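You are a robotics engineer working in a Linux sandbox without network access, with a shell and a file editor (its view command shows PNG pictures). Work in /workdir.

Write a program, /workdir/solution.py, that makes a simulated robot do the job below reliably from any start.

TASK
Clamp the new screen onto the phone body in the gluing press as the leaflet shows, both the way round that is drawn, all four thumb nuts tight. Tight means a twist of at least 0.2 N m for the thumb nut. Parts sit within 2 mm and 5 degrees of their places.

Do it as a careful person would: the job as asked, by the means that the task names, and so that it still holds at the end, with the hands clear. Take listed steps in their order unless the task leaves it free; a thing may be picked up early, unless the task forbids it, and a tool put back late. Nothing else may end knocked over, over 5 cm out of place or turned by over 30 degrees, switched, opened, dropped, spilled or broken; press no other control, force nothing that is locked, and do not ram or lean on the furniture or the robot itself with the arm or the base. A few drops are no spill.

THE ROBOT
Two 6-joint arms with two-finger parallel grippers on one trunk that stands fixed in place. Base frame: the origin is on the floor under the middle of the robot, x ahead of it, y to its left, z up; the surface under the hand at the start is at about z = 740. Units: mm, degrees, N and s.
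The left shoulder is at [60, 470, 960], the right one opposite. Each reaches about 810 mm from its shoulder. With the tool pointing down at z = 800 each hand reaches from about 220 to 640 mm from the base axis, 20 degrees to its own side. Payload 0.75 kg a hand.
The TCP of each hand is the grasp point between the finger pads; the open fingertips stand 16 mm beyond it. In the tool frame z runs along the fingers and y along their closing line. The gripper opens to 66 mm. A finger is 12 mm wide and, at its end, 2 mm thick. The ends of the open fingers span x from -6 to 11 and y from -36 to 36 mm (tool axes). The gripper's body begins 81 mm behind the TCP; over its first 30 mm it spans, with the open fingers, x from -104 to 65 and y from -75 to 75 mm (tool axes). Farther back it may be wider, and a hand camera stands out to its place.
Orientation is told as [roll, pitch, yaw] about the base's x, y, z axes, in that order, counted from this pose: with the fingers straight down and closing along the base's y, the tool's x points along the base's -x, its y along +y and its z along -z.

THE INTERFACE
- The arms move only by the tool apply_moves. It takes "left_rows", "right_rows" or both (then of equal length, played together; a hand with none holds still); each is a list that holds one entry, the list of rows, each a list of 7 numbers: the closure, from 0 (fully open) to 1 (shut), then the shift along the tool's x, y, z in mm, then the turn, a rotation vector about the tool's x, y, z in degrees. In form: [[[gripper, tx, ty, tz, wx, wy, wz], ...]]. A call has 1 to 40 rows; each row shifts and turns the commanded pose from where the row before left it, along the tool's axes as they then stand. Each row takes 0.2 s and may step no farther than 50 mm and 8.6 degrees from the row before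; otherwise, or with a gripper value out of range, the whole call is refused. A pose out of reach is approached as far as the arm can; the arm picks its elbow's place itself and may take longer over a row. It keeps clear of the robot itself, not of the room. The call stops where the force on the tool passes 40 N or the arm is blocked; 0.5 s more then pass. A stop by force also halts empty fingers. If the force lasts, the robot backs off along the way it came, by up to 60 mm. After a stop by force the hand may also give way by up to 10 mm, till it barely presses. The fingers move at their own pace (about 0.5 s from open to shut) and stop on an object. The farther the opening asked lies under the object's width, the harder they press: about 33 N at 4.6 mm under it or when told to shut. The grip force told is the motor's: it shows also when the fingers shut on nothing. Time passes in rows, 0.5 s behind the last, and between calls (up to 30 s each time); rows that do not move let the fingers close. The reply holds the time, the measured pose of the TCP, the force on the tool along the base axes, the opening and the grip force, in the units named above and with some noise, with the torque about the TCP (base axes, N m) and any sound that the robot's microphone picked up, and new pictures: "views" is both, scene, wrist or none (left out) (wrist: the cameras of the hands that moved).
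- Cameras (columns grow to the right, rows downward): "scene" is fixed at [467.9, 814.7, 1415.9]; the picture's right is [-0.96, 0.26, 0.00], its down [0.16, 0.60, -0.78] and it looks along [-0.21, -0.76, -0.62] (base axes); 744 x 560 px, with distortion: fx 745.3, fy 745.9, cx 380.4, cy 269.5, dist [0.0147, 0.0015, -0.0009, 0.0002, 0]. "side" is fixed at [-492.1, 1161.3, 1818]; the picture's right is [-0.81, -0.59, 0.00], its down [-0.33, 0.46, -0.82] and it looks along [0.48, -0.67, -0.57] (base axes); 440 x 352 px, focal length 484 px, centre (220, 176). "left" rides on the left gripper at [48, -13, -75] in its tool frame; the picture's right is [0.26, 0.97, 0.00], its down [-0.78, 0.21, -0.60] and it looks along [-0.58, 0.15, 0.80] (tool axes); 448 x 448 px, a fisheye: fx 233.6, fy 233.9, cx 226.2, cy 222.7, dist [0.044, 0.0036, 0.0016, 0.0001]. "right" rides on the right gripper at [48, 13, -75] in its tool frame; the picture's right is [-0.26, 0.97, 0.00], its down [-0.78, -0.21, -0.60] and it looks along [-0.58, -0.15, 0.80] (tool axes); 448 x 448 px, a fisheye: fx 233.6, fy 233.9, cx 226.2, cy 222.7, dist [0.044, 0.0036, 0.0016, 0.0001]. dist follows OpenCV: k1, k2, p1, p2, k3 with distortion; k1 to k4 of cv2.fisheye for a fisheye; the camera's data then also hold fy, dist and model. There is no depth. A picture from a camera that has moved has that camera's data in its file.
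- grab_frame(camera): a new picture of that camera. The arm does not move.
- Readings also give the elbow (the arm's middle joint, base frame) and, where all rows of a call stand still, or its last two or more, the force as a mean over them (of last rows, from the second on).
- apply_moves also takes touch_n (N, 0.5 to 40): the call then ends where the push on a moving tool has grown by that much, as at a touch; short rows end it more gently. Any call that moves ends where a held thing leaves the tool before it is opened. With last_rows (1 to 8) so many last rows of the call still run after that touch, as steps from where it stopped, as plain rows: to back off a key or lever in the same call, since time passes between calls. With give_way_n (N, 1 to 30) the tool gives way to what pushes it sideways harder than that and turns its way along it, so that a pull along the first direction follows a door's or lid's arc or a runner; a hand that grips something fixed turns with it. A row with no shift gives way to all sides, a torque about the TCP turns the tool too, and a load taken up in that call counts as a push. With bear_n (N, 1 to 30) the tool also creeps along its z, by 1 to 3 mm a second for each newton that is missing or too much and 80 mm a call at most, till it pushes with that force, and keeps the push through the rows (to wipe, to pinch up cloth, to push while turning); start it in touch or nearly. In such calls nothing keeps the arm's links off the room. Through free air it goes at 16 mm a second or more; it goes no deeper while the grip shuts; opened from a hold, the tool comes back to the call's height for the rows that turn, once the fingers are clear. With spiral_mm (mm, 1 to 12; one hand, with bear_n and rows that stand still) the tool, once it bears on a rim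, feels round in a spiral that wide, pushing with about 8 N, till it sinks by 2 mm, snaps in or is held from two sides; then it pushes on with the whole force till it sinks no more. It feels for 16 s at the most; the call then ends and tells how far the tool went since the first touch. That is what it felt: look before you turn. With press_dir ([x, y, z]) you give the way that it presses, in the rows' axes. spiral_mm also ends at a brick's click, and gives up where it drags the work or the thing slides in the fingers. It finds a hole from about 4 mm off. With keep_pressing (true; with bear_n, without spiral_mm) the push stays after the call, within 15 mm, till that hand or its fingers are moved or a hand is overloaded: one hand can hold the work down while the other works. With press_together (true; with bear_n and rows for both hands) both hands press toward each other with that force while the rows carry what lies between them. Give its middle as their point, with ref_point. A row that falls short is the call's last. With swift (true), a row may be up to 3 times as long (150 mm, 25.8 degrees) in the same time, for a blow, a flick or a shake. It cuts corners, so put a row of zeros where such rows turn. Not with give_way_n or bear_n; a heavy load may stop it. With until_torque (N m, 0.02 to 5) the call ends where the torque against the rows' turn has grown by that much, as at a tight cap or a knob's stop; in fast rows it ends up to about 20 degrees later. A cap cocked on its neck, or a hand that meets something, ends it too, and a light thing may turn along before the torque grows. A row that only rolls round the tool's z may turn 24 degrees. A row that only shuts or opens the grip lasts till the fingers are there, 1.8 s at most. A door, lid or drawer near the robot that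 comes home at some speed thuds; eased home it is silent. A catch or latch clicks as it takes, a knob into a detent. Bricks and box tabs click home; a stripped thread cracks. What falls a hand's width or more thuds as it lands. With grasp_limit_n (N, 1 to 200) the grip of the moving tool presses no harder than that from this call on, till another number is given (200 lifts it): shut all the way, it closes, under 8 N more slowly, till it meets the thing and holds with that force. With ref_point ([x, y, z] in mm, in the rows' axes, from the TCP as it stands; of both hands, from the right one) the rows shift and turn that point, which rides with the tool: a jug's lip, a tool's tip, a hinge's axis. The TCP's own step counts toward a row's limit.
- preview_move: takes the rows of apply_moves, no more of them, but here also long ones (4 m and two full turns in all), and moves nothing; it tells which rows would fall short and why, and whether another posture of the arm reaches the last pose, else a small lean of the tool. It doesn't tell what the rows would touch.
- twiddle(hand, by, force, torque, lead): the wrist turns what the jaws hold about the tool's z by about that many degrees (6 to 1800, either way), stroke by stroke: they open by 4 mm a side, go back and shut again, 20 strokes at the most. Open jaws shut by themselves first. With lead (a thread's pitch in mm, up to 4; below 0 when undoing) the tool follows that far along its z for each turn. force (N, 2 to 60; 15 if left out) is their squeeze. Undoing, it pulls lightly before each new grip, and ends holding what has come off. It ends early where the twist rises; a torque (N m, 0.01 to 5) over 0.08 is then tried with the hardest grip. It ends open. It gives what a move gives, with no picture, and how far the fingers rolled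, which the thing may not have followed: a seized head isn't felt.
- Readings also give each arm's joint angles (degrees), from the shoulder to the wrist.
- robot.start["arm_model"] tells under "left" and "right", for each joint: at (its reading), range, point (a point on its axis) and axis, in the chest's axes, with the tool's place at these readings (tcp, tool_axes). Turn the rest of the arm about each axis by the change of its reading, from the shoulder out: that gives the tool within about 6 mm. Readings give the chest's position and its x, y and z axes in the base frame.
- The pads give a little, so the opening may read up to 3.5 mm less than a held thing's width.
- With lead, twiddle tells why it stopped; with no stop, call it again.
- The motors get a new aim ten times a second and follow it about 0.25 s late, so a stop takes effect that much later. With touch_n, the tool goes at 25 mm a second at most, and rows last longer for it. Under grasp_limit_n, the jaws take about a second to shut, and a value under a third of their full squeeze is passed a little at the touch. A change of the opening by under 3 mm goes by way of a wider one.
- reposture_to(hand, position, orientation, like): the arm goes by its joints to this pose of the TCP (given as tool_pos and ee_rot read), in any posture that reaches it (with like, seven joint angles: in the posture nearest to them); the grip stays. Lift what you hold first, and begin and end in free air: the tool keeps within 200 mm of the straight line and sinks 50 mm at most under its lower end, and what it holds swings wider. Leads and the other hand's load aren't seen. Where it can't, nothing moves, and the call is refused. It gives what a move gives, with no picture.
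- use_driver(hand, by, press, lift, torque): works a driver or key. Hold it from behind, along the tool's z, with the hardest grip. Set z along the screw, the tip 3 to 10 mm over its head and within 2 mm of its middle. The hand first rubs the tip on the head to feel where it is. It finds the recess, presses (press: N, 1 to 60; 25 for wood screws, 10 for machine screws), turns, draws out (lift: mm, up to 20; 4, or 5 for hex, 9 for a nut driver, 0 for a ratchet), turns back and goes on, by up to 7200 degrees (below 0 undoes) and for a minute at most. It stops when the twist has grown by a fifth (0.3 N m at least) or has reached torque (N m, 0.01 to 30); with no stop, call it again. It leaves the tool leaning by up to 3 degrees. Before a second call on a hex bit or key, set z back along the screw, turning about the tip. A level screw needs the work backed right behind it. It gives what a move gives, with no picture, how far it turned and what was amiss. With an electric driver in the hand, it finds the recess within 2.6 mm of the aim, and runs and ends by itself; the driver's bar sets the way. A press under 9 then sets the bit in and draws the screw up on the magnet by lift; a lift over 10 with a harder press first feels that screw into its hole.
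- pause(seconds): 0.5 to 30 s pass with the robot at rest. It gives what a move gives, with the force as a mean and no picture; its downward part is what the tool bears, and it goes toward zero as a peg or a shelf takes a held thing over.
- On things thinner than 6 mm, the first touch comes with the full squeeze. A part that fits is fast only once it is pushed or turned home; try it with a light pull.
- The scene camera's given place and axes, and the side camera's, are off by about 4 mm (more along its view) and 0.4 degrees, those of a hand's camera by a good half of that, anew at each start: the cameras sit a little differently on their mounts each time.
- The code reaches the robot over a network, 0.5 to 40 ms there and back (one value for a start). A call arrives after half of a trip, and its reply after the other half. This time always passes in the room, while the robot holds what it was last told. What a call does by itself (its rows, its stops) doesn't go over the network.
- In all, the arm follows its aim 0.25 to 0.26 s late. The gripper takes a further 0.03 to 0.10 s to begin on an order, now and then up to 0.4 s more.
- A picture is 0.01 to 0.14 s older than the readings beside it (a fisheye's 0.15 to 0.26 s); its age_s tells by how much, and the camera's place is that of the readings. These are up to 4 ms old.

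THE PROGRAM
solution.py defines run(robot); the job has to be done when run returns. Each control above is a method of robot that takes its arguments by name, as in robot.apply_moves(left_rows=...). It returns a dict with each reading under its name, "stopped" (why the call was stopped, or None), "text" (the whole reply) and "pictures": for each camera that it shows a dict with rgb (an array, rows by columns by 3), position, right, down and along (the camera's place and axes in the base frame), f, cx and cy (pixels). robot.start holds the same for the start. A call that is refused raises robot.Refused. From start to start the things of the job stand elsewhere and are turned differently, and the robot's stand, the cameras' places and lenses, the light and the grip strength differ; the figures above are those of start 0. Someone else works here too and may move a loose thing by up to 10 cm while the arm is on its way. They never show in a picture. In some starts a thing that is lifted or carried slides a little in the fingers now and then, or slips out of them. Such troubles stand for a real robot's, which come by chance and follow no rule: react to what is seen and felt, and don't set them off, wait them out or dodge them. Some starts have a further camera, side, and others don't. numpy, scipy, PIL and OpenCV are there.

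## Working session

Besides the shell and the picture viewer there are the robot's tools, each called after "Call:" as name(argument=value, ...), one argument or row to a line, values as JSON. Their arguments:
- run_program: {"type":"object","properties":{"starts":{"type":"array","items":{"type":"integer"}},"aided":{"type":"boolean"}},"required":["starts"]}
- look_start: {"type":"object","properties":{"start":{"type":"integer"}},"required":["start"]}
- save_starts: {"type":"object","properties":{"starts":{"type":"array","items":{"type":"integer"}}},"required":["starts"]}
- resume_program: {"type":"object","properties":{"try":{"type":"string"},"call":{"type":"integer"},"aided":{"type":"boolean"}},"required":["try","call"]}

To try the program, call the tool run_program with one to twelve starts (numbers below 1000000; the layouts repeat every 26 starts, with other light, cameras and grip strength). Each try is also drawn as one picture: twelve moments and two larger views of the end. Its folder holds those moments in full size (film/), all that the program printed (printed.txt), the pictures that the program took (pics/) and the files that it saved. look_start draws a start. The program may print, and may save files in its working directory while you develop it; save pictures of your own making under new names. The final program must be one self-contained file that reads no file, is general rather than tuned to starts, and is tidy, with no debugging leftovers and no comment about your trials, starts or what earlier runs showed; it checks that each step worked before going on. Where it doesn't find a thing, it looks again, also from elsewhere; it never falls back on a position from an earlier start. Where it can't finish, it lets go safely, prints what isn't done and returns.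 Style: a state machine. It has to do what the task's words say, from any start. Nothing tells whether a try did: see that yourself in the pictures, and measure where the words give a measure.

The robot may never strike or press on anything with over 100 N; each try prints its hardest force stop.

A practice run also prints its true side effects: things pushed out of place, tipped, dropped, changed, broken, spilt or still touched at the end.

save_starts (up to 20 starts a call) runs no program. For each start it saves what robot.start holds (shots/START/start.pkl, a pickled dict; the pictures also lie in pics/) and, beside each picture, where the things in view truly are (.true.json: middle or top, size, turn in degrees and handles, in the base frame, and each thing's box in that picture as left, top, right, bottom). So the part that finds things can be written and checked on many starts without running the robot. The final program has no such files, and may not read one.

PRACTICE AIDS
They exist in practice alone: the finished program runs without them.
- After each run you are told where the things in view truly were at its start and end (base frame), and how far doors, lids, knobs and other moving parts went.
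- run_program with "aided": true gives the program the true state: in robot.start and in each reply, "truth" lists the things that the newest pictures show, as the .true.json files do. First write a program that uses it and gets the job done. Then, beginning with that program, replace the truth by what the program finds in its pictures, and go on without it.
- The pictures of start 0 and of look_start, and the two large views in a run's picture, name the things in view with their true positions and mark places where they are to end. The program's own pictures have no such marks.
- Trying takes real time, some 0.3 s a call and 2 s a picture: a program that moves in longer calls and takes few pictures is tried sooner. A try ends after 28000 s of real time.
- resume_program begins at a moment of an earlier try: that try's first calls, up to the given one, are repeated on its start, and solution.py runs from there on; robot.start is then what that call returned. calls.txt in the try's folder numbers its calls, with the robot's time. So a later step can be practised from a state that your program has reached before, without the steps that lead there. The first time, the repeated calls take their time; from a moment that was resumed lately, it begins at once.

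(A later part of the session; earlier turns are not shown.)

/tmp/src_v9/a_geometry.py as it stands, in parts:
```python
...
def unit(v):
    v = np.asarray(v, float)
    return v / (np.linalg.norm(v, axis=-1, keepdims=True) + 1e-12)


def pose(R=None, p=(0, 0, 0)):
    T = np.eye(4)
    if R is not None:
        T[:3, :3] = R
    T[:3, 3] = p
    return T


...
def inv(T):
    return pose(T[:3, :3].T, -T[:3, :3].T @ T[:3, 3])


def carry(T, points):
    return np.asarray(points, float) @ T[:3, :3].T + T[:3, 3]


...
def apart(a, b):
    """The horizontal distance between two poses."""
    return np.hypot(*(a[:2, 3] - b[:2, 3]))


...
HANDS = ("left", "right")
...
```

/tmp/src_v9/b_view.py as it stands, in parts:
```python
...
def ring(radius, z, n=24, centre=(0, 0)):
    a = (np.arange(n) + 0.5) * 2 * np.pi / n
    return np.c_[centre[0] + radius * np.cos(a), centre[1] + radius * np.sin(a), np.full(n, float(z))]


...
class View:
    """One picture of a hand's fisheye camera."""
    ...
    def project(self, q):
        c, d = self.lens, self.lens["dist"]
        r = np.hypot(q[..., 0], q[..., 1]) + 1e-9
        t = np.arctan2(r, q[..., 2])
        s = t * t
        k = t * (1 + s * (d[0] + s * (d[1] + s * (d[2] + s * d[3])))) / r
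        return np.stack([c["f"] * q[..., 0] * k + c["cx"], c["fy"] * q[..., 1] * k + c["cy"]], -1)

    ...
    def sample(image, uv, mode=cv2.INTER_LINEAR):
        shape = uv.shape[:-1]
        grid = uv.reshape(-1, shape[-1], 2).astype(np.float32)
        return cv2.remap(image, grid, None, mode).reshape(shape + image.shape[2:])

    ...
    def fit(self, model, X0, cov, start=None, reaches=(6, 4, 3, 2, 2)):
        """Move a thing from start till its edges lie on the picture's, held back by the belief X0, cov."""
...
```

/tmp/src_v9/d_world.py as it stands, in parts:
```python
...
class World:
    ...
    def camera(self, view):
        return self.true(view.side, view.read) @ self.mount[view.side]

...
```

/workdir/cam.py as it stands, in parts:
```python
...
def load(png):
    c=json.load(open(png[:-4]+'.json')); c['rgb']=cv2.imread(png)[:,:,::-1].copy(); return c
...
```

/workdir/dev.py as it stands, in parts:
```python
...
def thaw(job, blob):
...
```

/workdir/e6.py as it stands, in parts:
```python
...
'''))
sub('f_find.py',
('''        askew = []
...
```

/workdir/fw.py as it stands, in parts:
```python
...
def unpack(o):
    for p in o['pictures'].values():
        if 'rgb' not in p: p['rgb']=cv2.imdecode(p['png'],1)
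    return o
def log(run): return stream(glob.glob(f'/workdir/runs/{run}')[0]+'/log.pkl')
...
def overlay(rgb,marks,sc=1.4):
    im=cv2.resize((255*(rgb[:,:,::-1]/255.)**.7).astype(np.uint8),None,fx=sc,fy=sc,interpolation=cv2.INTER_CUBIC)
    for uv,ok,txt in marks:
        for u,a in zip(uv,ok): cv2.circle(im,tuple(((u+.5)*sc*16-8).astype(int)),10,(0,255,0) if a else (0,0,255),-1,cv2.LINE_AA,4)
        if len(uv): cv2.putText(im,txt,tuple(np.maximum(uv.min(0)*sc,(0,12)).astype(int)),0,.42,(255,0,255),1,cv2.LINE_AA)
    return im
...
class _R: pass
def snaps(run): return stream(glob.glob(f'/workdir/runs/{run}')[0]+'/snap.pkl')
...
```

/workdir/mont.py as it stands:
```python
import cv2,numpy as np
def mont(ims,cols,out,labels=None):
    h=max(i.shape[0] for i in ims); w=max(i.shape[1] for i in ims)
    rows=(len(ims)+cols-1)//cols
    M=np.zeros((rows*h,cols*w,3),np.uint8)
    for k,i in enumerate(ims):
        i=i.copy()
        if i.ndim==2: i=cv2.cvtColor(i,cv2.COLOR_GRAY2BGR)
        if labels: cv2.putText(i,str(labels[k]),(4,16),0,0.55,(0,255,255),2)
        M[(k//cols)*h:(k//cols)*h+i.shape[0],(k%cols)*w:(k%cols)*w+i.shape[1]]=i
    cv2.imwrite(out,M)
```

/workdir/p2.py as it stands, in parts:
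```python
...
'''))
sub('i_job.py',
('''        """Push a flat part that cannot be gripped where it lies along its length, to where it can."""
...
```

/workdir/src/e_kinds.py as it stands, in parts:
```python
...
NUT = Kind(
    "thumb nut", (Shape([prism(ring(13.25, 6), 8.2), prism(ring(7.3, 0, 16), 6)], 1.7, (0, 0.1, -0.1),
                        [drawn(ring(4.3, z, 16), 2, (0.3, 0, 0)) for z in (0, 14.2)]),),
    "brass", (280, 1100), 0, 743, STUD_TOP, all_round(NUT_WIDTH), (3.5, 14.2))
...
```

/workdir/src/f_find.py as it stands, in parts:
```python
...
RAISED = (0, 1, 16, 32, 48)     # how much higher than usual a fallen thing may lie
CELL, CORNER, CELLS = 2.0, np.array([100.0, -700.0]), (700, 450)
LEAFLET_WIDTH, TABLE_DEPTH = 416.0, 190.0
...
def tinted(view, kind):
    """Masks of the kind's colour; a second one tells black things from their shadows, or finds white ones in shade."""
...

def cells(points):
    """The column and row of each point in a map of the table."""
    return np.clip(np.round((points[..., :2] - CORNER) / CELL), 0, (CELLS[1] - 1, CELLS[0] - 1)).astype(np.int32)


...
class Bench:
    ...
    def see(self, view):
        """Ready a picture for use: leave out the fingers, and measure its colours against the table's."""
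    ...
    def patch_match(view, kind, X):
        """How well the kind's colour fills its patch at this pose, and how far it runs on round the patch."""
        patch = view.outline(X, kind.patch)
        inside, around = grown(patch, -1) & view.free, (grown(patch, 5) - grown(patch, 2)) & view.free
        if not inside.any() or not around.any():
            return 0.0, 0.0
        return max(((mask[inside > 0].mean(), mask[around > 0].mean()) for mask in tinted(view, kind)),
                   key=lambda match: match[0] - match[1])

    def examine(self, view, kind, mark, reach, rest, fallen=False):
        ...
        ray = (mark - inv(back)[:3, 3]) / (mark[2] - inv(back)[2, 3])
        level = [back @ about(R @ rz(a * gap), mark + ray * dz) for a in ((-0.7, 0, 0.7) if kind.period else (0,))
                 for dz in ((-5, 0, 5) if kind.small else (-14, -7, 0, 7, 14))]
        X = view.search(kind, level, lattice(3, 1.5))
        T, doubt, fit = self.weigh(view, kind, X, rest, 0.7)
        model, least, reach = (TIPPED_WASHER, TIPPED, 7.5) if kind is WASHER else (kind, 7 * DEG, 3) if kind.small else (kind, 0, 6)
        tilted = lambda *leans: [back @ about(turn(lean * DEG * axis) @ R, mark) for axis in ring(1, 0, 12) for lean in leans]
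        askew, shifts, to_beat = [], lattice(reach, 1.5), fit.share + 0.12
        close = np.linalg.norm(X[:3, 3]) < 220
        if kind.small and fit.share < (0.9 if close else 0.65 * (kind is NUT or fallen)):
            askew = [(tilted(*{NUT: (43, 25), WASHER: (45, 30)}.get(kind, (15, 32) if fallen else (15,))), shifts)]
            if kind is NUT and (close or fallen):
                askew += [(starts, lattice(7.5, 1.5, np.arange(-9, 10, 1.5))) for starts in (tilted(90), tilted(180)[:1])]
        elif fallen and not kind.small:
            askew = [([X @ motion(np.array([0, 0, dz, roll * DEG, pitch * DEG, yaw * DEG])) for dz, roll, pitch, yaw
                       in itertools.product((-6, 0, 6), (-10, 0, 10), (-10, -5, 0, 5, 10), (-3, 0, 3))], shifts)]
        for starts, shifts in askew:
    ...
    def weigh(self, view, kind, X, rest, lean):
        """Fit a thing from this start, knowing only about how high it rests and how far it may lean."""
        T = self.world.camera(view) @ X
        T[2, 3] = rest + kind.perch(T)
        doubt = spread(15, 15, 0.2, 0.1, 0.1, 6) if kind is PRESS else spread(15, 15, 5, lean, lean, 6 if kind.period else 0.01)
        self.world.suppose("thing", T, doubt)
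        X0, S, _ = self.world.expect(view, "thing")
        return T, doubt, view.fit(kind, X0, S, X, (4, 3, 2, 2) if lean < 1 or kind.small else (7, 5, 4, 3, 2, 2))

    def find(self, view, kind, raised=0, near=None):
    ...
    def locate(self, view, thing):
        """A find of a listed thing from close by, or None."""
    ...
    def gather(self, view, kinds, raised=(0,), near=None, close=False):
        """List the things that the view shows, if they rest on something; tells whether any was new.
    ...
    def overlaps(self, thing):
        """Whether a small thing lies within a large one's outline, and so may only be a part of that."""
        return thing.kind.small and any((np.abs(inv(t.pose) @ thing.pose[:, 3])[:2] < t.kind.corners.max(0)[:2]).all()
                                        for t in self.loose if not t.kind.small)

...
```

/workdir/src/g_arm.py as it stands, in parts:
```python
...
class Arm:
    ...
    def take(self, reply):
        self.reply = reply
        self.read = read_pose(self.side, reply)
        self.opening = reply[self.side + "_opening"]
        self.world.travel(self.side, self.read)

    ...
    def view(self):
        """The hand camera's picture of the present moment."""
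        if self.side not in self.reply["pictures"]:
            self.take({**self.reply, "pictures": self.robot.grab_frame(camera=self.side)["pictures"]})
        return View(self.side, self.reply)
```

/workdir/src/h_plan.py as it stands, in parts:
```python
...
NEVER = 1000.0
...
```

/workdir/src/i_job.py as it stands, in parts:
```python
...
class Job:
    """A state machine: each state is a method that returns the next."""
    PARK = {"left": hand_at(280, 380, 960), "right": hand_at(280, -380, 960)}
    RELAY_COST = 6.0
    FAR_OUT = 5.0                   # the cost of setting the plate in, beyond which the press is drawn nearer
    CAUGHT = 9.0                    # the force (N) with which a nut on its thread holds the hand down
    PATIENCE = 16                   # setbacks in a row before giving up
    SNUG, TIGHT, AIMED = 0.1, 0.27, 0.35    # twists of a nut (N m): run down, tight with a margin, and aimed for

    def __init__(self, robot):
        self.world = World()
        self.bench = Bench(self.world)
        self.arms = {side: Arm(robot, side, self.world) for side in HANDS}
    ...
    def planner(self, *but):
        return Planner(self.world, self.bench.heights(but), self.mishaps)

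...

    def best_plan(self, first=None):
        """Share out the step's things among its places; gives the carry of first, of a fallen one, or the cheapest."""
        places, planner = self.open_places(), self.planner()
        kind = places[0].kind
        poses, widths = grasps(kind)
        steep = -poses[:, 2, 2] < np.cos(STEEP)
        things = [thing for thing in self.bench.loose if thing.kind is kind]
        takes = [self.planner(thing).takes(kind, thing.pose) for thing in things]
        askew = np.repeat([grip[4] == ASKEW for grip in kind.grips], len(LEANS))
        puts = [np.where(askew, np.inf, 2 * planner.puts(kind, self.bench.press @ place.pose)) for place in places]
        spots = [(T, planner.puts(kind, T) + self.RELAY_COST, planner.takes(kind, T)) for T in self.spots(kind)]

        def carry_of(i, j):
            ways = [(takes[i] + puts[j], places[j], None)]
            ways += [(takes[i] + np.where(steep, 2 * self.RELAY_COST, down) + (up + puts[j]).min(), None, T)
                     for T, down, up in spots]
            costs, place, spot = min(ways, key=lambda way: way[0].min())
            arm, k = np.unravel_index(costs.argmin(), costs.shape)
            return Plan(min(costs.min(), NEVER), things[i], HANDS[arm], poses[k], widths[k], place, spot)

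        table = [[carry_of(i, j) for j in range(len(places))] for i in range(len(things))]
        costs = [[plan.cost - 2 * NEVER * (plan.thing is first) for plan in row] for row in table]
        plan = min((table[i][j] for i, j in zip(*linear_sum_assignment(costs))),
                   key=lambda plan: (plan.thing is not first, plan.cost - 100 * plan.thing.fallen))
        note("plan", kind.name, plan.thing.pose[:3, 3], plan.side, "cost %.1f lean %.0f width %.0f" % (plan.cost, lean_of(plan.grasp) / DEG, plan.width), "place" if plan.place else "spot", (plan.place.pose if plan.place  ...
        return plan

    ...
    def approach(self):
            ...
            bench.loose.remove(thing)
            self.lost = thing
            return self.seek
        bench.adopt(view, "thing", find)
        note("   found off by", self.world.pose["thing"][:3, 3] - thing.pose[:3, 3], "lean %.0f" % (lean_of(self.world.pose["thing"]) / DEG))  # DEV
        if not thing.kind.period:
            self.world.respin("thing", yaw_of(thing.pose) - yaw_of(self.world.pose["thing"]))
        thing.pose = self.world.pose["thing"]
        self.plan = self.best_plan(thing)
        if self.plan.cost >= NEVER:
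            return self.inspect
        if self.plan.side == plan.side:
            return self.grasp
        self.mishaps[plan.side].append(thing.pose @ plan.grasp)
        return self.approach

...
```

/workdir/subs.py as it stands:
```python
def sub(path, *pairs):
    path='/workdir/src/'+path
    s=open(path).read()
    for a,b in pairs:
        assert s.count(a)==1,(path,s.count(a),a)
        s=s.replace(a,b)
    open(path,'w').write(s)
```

```bash
cd /workdir; cat > t128.py <<'EOF'
# cache of close looks at nuts: (tag, job, reply, side, truth)
exec(open('fw.py').read())
out=[]
for r in sorted(glob.glob('runs/027_*')+glob.glob('runs/026_*')):
    r=r[5:];L=log(r);S=snaps(r)
    for i,s in enumerate(S[:-1]):
        if s[1]!='approach': continue
        n=S[i+1][0]
        if n<=s[0] or not L[n]['pictures']: continue
        rr=_R();rr.start=unpack(L[0]);J=Job(rr);thaw(J,s[2])
        if J.plan.thing.kind is not NUT: continue
        tr=[t for t in L[n].get('truth',[]) if t['name']=='thumb nut']
        t=min(tr,key=lambda t:np.hypot(*(np.array(t['centre'])-J.plan.thing.pose[:3,3])[:2]),default=None)
        if t and np.hypot(*(np.array(t['centre'])-J.plan.thing.pose[:3,3])[:2])>40: t=None
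        o={k:v for k,v in L[n].items() if k!='truth'};o['pictures']={k:{a:b for a,b in p.items() if a!='rgb'} for k,p in o['pictures'].items()}
        out.append((r[2]+'/'+r[9:]+':%d'%n,s[2],o,t,S[i+1][1]))
st={k:v for k,v in L[0].items()}
pickle.dump((st,out),open('/tmp/nuts.pkl','wb'))
print(len(out),sum(o[3] is not None for o in out),sorted(set(o[3]['tilt'] for o in out if o[3])))
print([(o[0],o[3]['tilt'],o[3]['foot_top_z']) for o in out if o[3] and o[0] in('7/1:246','7/18:98','7/3:119','7/3:223','7/1:41','7/1:225')])
EOF
python t128.py
```

```text
355 173 [0, 22, 24, 45, 90, 140, 155, 165, 166, 168, 180]
[('7/1:41', 90, [740.0, 775.0]), ('7/1:225', 166, [739.0, 761.0]), ('7/1:246', 180, [748.0, 762.0]), ('7/18:98', 155, [738.0, 765.0])]
```

```bash
cd /workdir; cat > t129.py <<'EOF'
exec(open('fw.py').read())
st,D=pickle.load(open('/tmp/nuts.pkl','rb'));st=unpack(st)
def views(part=0,of=1):
    for tag,blob,o,t,nxt in D[part::of]:
        rr=_R();rr.start=st;J=Job(rr);thaw(J,blob);o=unpack(o)
        s=[k for k in o['pictures'] if k in HANDS][0];J.arm=J.arms[s];J.arm.take(o)
        yield tag,J,J.see(),t,nxt
if __name__=='__main__':
    res=[]
    for tag,J,v,t,nxt in views(int(sys.argv[1]),2):
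        f=J.bench.locate(v,J.plan.thing)
        res.append((tag,t and t['tilt'],f and (f.thing.pose,f.fit.X,f.fit.share),nxt))
    pickle.dump(res,open('/tmp/loc%s.pkl'%sys.argv[1],'wb'))
EOF
time (python t129.py 0 & python t129.py 1; wait)
cat > t130.py <<'EOF'
exec(open('t129.py').read().split("if __name__")[0])
R={r[0]:r for k in '01' for r in pickle.load(open(f'/tmp/loc{k}.pkl','rb'))}
rows=[]
for tag,J,v,t,nxt in views():
    _,tt,f,_=R[tag]
    if not f: rows.append((tag,tt,None,0,0,0));continue
    T,X,sh=f;tilt=np.degrees(np.arccos(T[2,2]));eye=inv(X)[:3,3]
    z=14.2 if eye[2]>7 else 6
    g=np.array([ring(r,z,24) for r in np.arange(5.5,11.6,.5)])
    Lc=View.sample(v.colour[...,0].copy(),v.project(carry(X,g)),cv2.INTER_CUBIC)
    rough=np.percentile(np.abs(Lc[4:]-2*Lc[2:-2]+Lc[:-4]).max(0),50)/Lc.mean()*100
    rows.append((tag,tt,tilt,sh,rough,np.degrees(np.arccos(unit(eye)[2]))))
pickle.dump(rows,open('/tmp/rows.pkl','wb'))
print('none',[(r[0],r[1]) for r in rows if r[2] is None])
up=[r for r in rows if r[2] is not None and r[2]<60];ud=[r for r in rows if r[2] is not None and r[2]>130]
print('said up, truly up',np.percentile([r[4] for r in up if r[1] is not None and r[1]<60],[10,50,90,100]))
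print('said up:',[(r[0],r[1],int(r[2]),round(float(r[4]),1),int(r[5])) for r in sorted(up,key=lambda r:-r[4])[:32]])
print('said up, truly not:',[(r[0],r[1],round(float(r[4]),1)) for r in up if r[1] is not None and r[1]>60])
print('said down:',[(r[0],r[1],round(float(r[3]),2),round(float(r[4]),1),int(r[5])) for r in sorted(ud,key=lambda r:r[4])])
print('said rim, truly not',[(r[0],r[1],int(r[2])) for r in rows if r[2] is not None and 60<=r[2]<=130 and r[1] not in(None,90)])
EOF
python t130.py
```

```text
none [('6/74:599', None), ('6/93:667', None), ('7/1:157', 180), ('7/1:360', 0), ('7/1:362', 0), ('7/1:364', 0), ('7/1:396', 0), ('7/10:12', 0), ('7/10:228', None), ('7/10:230', None), ('7/10:247', None), ('7/10:249', None), ('7/15:43', 180), ('7/15:45', 180), ('7/15:101', 180), ('7/15:300', None), ('7/15:402', 0), ('7/18:40', None), ('7/18:42', None), ('7/18:44', None), ('7/18:46', None), ('7/18:48', None), ('7/18:50', 0), ('7/18:52', 0), ('7/18:54', 0), ('7/18:164', 0), ('7/18:166', 0), ('7/18:205', 140), ('7/18:345', None), ('7/18:384', None), ('7/22:70', None), ('7/22:173', 180), ('7/22:314', None), ('7/3:100', 0), ('7/3:137', None), ('7/5:353', 180), ('7/8:92', None), ('7/8:126', None), ('7/8:299', 0), ('7/8:301', 0), ('7/8:323', 180), ('7/8:326', 180), ('7/8:379', 90), ('7/8:381', 90), ('7/8:383', 90), ('7/8:386', 90), ('7/8:389', 90)]
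said up, truly up [1.75 2.65 4.34 8.13]
said up: [('7/1:246', 180, 0, 26.1, 14), ('7/22:72', 180, 0, 21.6, 8), ('7/18:98', 155, 0, 19.7, 6), ('7/3:119', None, 0, 18.7, 4), ('7/18:71', 165, 24, 17.9, 28), ('7/3:390', 180, 18, 14.4, 24), ('7/3:117', None, 18, 14.3, 26), ('7/18:207', 140, 0, 14.0, 6), ('7/22:321', 180, 0, 11.6, 9), ('7/8:328', 180, 0, 10.8, 2), ('7/18:211', 140, 36, 10.3, 47), ('7/1:346', 24, 0, 8.1, 10), ('7/8:366', 0, 0, 5.8, 42), ('7/8:79', None, 45, 5.0, 44), ('7/5:310', 0, 0, 4.6, 7), ('7/8:346', 22, 22, 4.6, 50), ('7/15:317', None, 0, 4.6, 6), ('7/10:292', None, 0, 4.4, 6), ('6/74:757', None, 0, 4.4, 18), ('7/22:388', 0, 0, 4.3, 6), ('7/5:407', None, 0, 4.1, 44), ('6/75:575', None, 0, 4.1, 18), ('7/1:366', 0, 0, 4.0, 9), ('6/92:797', None, 0, 3.9, 16), ('7/5:201', 0, 0, 3.8, 7), ('7/1:323', 0, 0, 3.7, 8), ('7/18:168', 0, 0, 3.7, 44), ('6/76:580', None, 0, 3.7, 8), ('7/22:241', 0, 0, 3.7, 8), ('6/96:514', None, 0, 3.6, 24), ('6/93:617', None, 0, 3.6, 17), ('6/88:507', None, 0, 3.6, 16)]
said up, truly not: [('7/1:246', 180, 26.1), ('7/18:71', 165, 17.9), ('7/18:98', 155, 19.7), ('7/18:207', 140, 14.0), ('7/18:211', 140, 10.3), ('7/22:72', 180, 21.6), ('7/22:321', 180, 11.6), ('7/3:390', 180, 14.4), ('7/8:328', 180, 10.8)]
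said down: [('6/92:869', None, 0.81, 3.0, 170), ('7/10:340', 180, 0.73, 18.5, 133), ('7/22:270', 90, 0.92, 20.4, 168), ('7/18:386', 180, 0.63, 20.6, 127), ('7/18:397', 180, 0.68, 21.1, 124), ('7/18:393', 180, 0.66, 22.6, 127), ('7/15:47', 180, 0.72, 26.0, 169), ('7/3:205', None, 0.97, 27.0, 170), ('7/3:203', None, 0.93, 27.7, 130), ('7/3:265', 180, 0.9, 28.4, 130), ('7/15:103', 180, 0.74, 28.5, 168), ('7/3:263', 180, 0.94, 28.7, 130), ('7/3:261', 180, 0.9, 28.8, 129), ('7/3:219', None, 0.94, 29.1, 130), ('7/3:195', None, 0.91, 29.2, 131), ('7/3:211', None, 0.91, 29.4, 131), ('7/3:197', None, 0.92, 29.6, 170), ('7/3:223', None, 0.94, 29.9, 132), ('7/3:259', 180, 0.94, 30.0, 129), ('7/3:209', None, 0.89, 30.8, 131), ('7/3:221', None, 0.99, 31.1, 169), ('7/3:269', 180, 0.89, 31.2, 132), ('7/3:193', None, 0.9, 31.3, 131), ('7/5:161', 180, 0.84, 31.4, 170), ('7/18:388', 180, 0.71, 31.7, 130), ('7/3:201', None, 0.88, 31.7, 131), ('7/3:217', None, 0.89, 31.8, 130), ('7/18:116', 180, 0.75, 32.4, 129), ('7/3:257', 180, 0.9, 32.8, 131), ('7/10:58', 168, 0.74, 33.0, 129), ('7/3:213', None, 0.97, 33.3, 169), ('7/3:215', None, 0.94, 34.9, 131), ('7/3:199', None, 0.93, 35.1, 129), ('7/3:271', 180, 0.99, 35.1, 169), ('7/22:316', 180, 0.84, 35.3, 133), ('7/3:273', 180, 0.93, 35.4, 129), ('7/3:207', None, 0.91, 36.1, 130), ('7/5:93', None, 0.97, 37.6, 169), ('7/3:267', 180, 0.74, 39.0, 132), ('7/1:155', 180, 0.96, 39.8, 153), ('7/1:160', 180, 0.96, 41.5, 132), ('7/1:225', 166, 0.88, 49.5, 131)]
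said rim, truly not []
real	0m39.730s
user	1m14.315s
sys	0m1.229s
```

```bash
cd /workdir; python - <<'EOF'
from subs import sub
sub('f_find.py',('''        return T, doubt, view.fit(kind, X0, S, X, (4, 3, 2, 2) if lean < 1 or kind.small else (7, 5, 4, 3, 2, 2))
''','''        fit = view.fit(kind, X0, S, X, (4, 3, 2, 2) if lean < 1 or kind.small else (7, 5, 4, 3, 2, 2))
        fit.share -= 0.3 * (kind is NUT and wrong_way_up(view, fit.X))
        return T, doubt, fit
'''),('''def cells(points):''','''def wrong_way_up(view, X):
    """Whether a nut that is close by shows its collar where it should show its plain face, or the reverse."""
    eye = inv(X)[:3, 3]
    if np.linalg.norm(eye) > CLOSE or abs(unit(eye)[2]) < 0.5:
        return False
    face = np.array([ring(r, 14.2 if eye[2] > 0 else 6) for r in np.arange(5.5, 11.6, 0.5)])
    L = view.sample(view.colour, view.project(carry(X, face)), cv2.INTER_CUBIC)[..., 0]
    ringed = np.median(np.abs(L[4:] - 2 * L[2:-2] + L[:-4]).max(0)) > 0.085 * L.mean()
    return ringed == (eye[2] > 0)


def cells(points):'''),('''CELL, CORNER, CELLS =''','''CLOSE = 220.0                   # the distance within which a camera shows how a small thing lies
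CELL, CORNER, CELLS ='''),('np.linalg.norm(X[:3, 3]) < 220','np.linalg.norm(X[:3, 3]) < CLOSE'))
EOF
cat > t131.py <<'EOF'
exec(open('t129.py').read().split("if __name__")[0])
R={r[0]:r for k in '01' for r in pickle.load(open(f'/tmp/loc{k}.pkl','rb'))}
cls=lambda t:0 if t<60 else 1 if t<125 else 2
print('wrong',[(k,r[1],int(np.degrees(np.arccos(r[2][0][2,2])))) for k,r in R.items() if r[2] and cls(np.degrees(np.arccos(r[2][0][2,2])))!=cls(r[1] if r[1] is not None else 0) and (r[1] is not None or k[0]=='6')])
none=[k for k,r in R.items() if not r[2]];print(len(none),'none')
ims=[]
for tag,J,v,t,nxt in views():
    if tag not in none: continue
    TRACE.clear();J.bench.locate(v,J.plan.thing);tr=TRACE[0]
    im=overlay(v.lens['rgb'],[(*tr[5],'')],1.25)
    c=(v.project(carry(inv(J.world.camera(v)),J.plan.thing.pose[:3,3]+(0,0,7)))*1.25).astype(int).clip(0,559)
    im=cv2.copyMakeBorder(im,87,88,87,88,0)[c[1]:c[1]+175,c[0]:c[0]+175].copy()
    cv2.putText(im,'%s %.2f'%(tag,tr[2]),(2,170),0,.45,(255,0,0),1,cv2.LINE_AA);ims.append(im)
ims+=[ims[0]*0]*(-len(ims)%8)
cv2.imwrite('v/s.png',np.vstack([np.hstack(ims[i:i+8]) for i in range(0,len(ims),8)]))
EOF
(python t129.py 0 & python t129.py 1; wait); python t131.py
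```

```text
wrong [('6/93:673', None, 91), ('6/93:784', None, 91), ('6/93:795', None, 93), ('6/93:815', None, 87), ('6/93:832', None, 91), ('7/1:207', 90, 16), ('7/22:270', 90, 175), ('6/93:769', None, 89), ('6/93:789', None, 94), ('6/93:810', None, 91), ('6/93:817', None, 94)]
58 none
```

View /workdir/v/s.png

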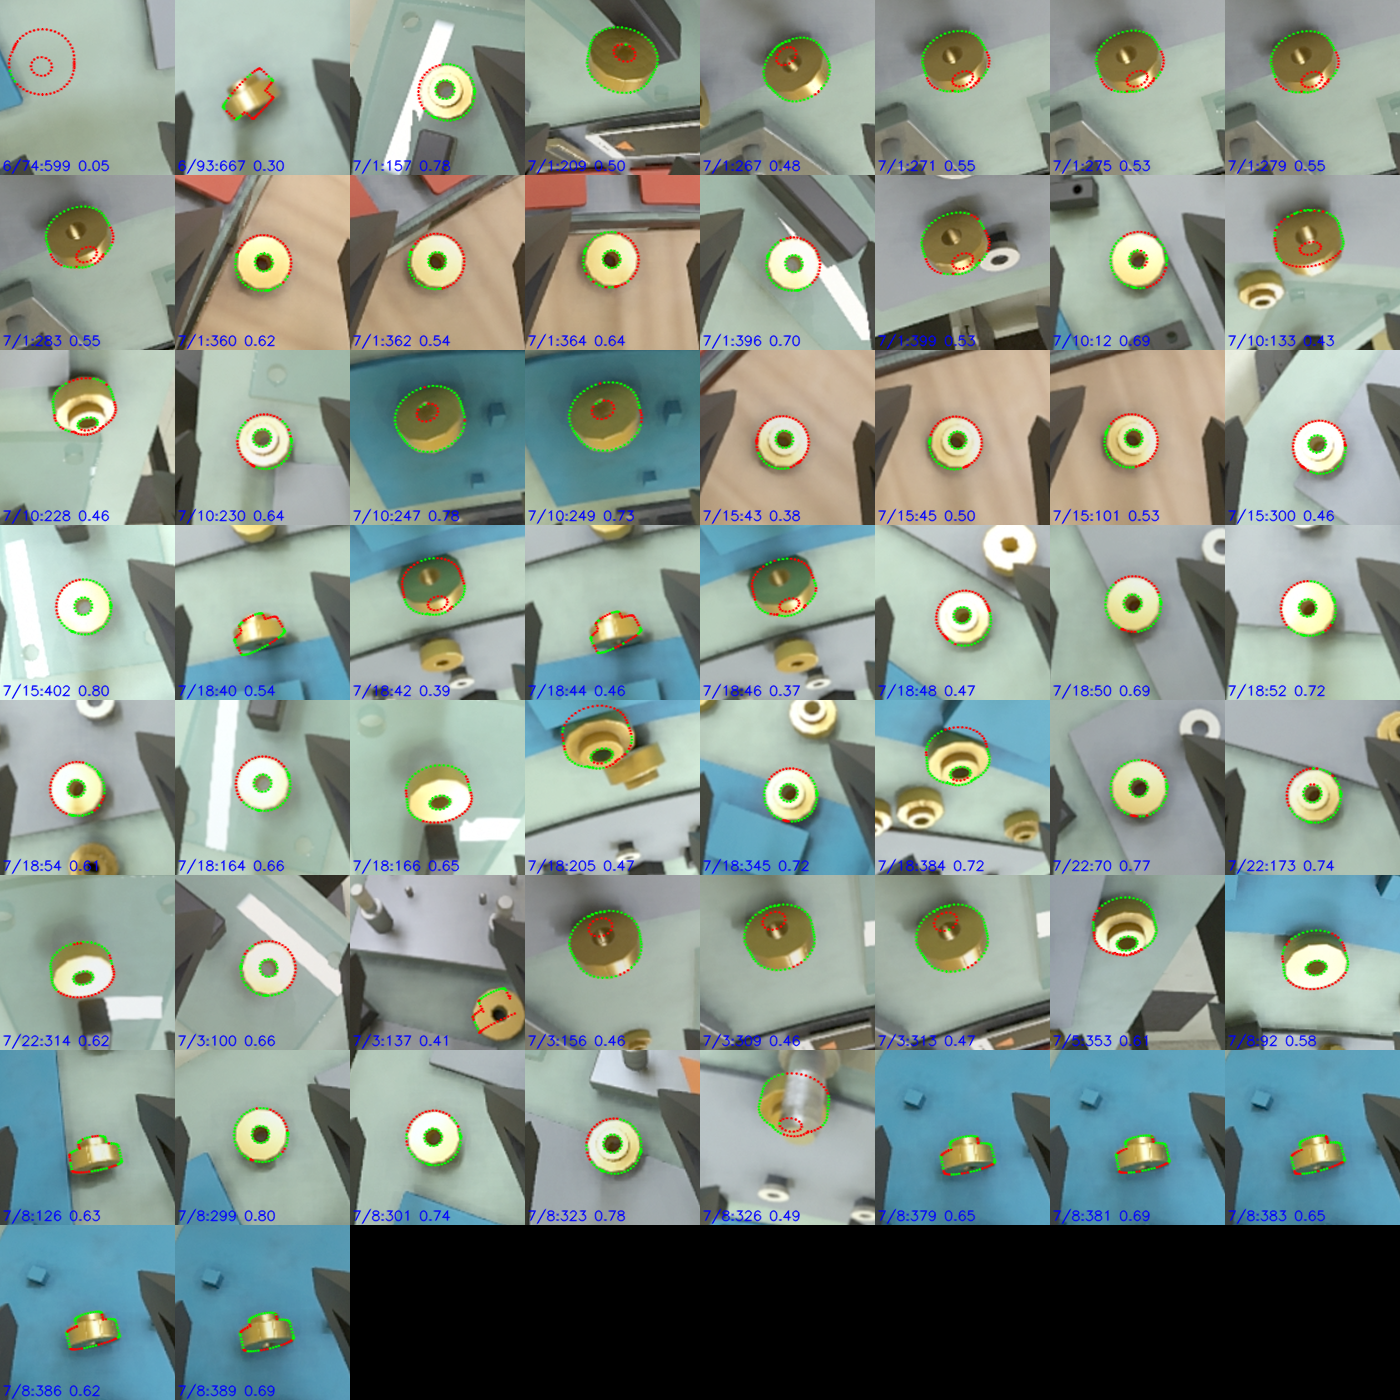

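```bash
cd /workdir; python - <<'EOF'
from subs import sub
sub('f_find.py',('''(kind is NUT and wrong_way_up(view, fit.X))''','''(kind is NUT and abs(T[2, 2]) > 0.5 and wrong_way_up(view, fit.X))'''),
('''        return max(((mask[inside > 0].mean(), mask[around > 0].mean()) for mask in tinted(view, kind)),
''','''        glare = (view.tints[0] > 110) & (kind.tint == "brass")
        return max((((mask | glare)[inside > 0].mean(), mask[around > 0].mean()) for mask in tinted(view, kind)),
'''))
EOF
sed -i "s/'%s %.2f'%(tag,tr\[2\])/'%s %.2f %.2f'%(tag[2:],tr[2],tr[4])/" t131.py
(python t129.py 0 & python t129.py 1; wait); python t131.py
```

```text
wrong [('6/93:673', None, 91), ('6/93:784', None, 91), ('6/93:795', None, 93), ('6/93:815', None, 87), ('6/93:832', None, 91), ('7/22:270', 90, 175), ('6/93:769', None, 89), ('6/93:789', None, 94), ('6/93:810', None, 91), ('6/93:817', None, 94)]
20 none
```

View /workdir/v/s.png

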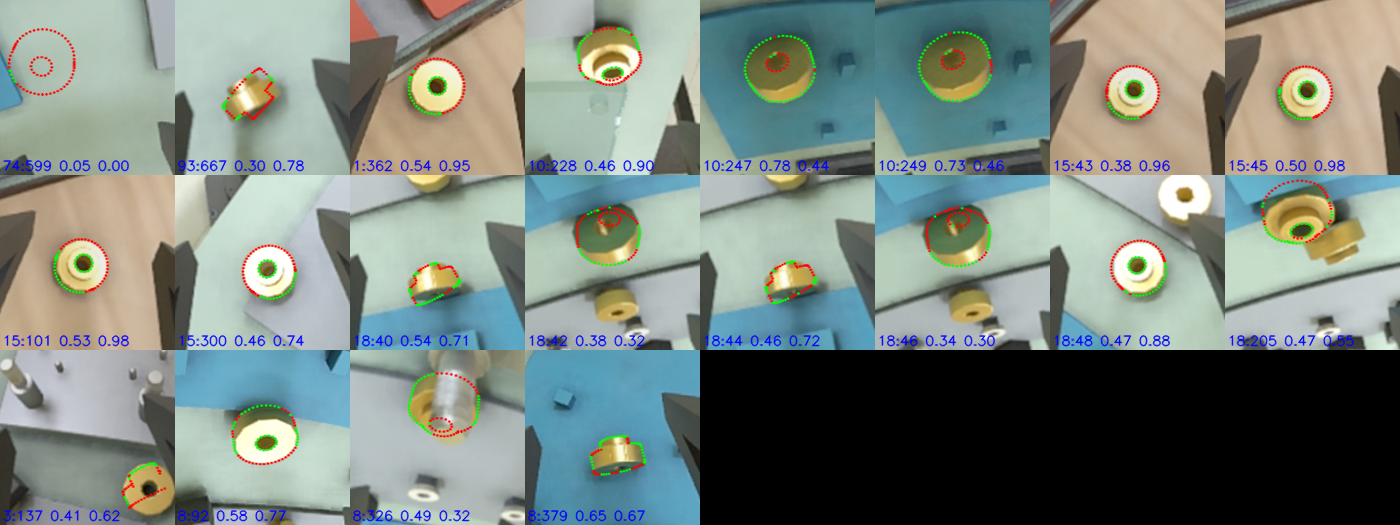

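```bash
cd /workdir; python - <<'EOF'
from subs import sub
sub('i_job.py',('''    def best_plan(self, first=None):
        """Share out the step's things among its places; gives the carry of first, of a fallen one, or the cheapest."""
''','''    def best_plan(self, first=None, at_hand=None):
        """Share out the step's things among its places; gives the carry of first, of a fallen one, or the cheapest.

        The arm that is at hand, if any, is preferred.
        """
'''),('''        takes = [self.planner(thing).takes(kind, thing.pose) for thing in things]
''','''        change = [[self.CHANGE_COST * (at_hand not in (None, side))] for side in HANDS]
        takes = [self.planner(thing).takes(kind, thing.pose) + change for thing in things]
'''),('''    RELAY_COST = 6.0
''','''    RELAY_COST = 6.0                # the cost of setting a thing down to take it anew
    CHANGE_COST = 2.5               # the cost of leaving a thing to the other arm after a close look
'''),('''        self.plan = self.best_plan(thing)
        if self.plan.cost >= NEVER:
            return self.inspect''','''        self.plan = self.best_plan(thing, plan.side)
        if self.plan.cost >= NEVER:
            return self.inspect'''))
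EOF
cat > t132.py <<'EOF'
exec(open('fw.py').read())
for r in sorted(glob.glob('runs/026_*')+glob.glob('runs/027_*'))[int(sys.argv[1])::2]:
    r=r[5:];S=snaps(r);k=[s for s in S if s[1]=='choose'][0]
    with open(f'runs/{r}/log.pkl','rb') as f: L=[pickle.load(f) for _ in range(k[0]+1)]
    rr=_R();rr.start=unpack(L[0]);J=Job(rr);thaw(J,k[2]);old=[t for t in J.bench.loose if t.kind is NUT]
    J.bench.loose=[t for t in J.bench.loose if t.kind is not NUT]
    for n in range(1,k[0]+1):
        if L[n]['pictures']:
            s=list(L[n]['pictures'])[0];J.arm=J.arms[s];J.arm.take(unpack(L[n]));J.bench.gather(J.see(),[NUT])
    new=sorted([t for t in J.bench.loose if t.kind is NUT],key=lambda t:0.6*J.bench.overlaps(t)-t.merit)
    print(r,len(old),[('%.1f'%t.merit,int(min(apart(t.pose,o.pose) for o in old)),int(np.degrees(np.arccos(t.pose[2,2])))) for t in new])
EOF
(python t132.py 0 >/tmp/a0.txt & python t132.py 1 > /tmp/a1.txt; wait); cat /tmp/a0.txt /tmp/a1.txt
```

```text
026_start72 4 [('1.7', 0, 0), ('1.7', 1, 0), ('1.7', 1, 0), ('1.6', 0, 0)]
026_start75 4 [('1.8', 0, 0), ('1.7', 0, 0), ('1.7', 0, 0), ('1.6', 0, 0), ('1.2', 384, 0)]
026_start77 4 [('1.7', 0, 0), ('1.7', 0, 0), ('1.6', 0, 0), ('1.6', 0, 0)]
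026_start79 4 [('1.7', 0, 0), ('1.7', 1, 0), ('1.7', 0, 0), ('1.7', 0, 0)]
026_start88 4 [('1.7', 0, 0), ('1.7', 1, 0), ('1.6', 1, 0), ('1.6', 0, 0)]
026_start93 4 [('1.7', 0, 0), ('1.6', 0, 0), ('1.6', 0, 0), ('1.6', 2, 0)]
027_start1 4 [('1.7', 1, 0), ('1.7', 1, 0), ('1.7', 1, 0), ('1.7', 1, 0)]
027_start15 4 [('1.7', 0, 0), ('1.7', 3, 0), ('1.6', 1, 0), ('1.6', 0, 0)]
027_start22 4 [('1.7', 0, 0), ('1.7', 0, 0), ('1.7', 0, 0), ('1.6', 5, 0)]
027_start5 4 [('1.7', 0, 0), ('1.7', 1, 0), ('1.6', 0, 0), ('1.6', 1, 0)]
026_start74 4 [('1.7', 0, 0), ('1.7', 0, 0), ('1.7', 0, 0), ('1.6', 8, 0)]
026_start76 4 [('1.7', 5, 0), ('1.6', 0, 32), ('1.6', 0, 0), ('1.5', 0, 0)]
026_start78 4 [('1.7', 0, 0), ('1.7', 0, 0), ('1.7', 0, 0), ('1.6', 0, 0)]
026_start84 4 [('1.7', 3, 0), ('1.7', 0, 0), ('1.6', 0, 0), ('1.6', 0, 0)]
026_start92 4 [('1.7', 0, 0), ('1.7', 0, 0), ('1.7', 0, 0), ('1.6', 0, 0)]
026_start96 4 [('1.7', 0, 0), ('1.7', 0, 0), ('1.7', 0, 0), ('1.7', 0, 0)]
027_start10 4 [('1.7', 0, 0), ('1.7', 1, 0), ('1.7', 1, 0), ('1.5', 1, 0)]
027_start18 4 [('1.7', 0, 0), ('1.7', 1, 0), ('1.7', 1, 0), ('1.6', 0, 0)]
027_start3 4 [('1.7', 0, 0), ('1.7', 0, 0), ('1.6', 0, 0), ('1.6', 12, 0)]
027_start8 4 [('1.7', 0, 0), ('1.7', 2, 0), ('1.7', 6, 0), ('1.7', 2, 0), ('0.9', 281, 42)]
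```

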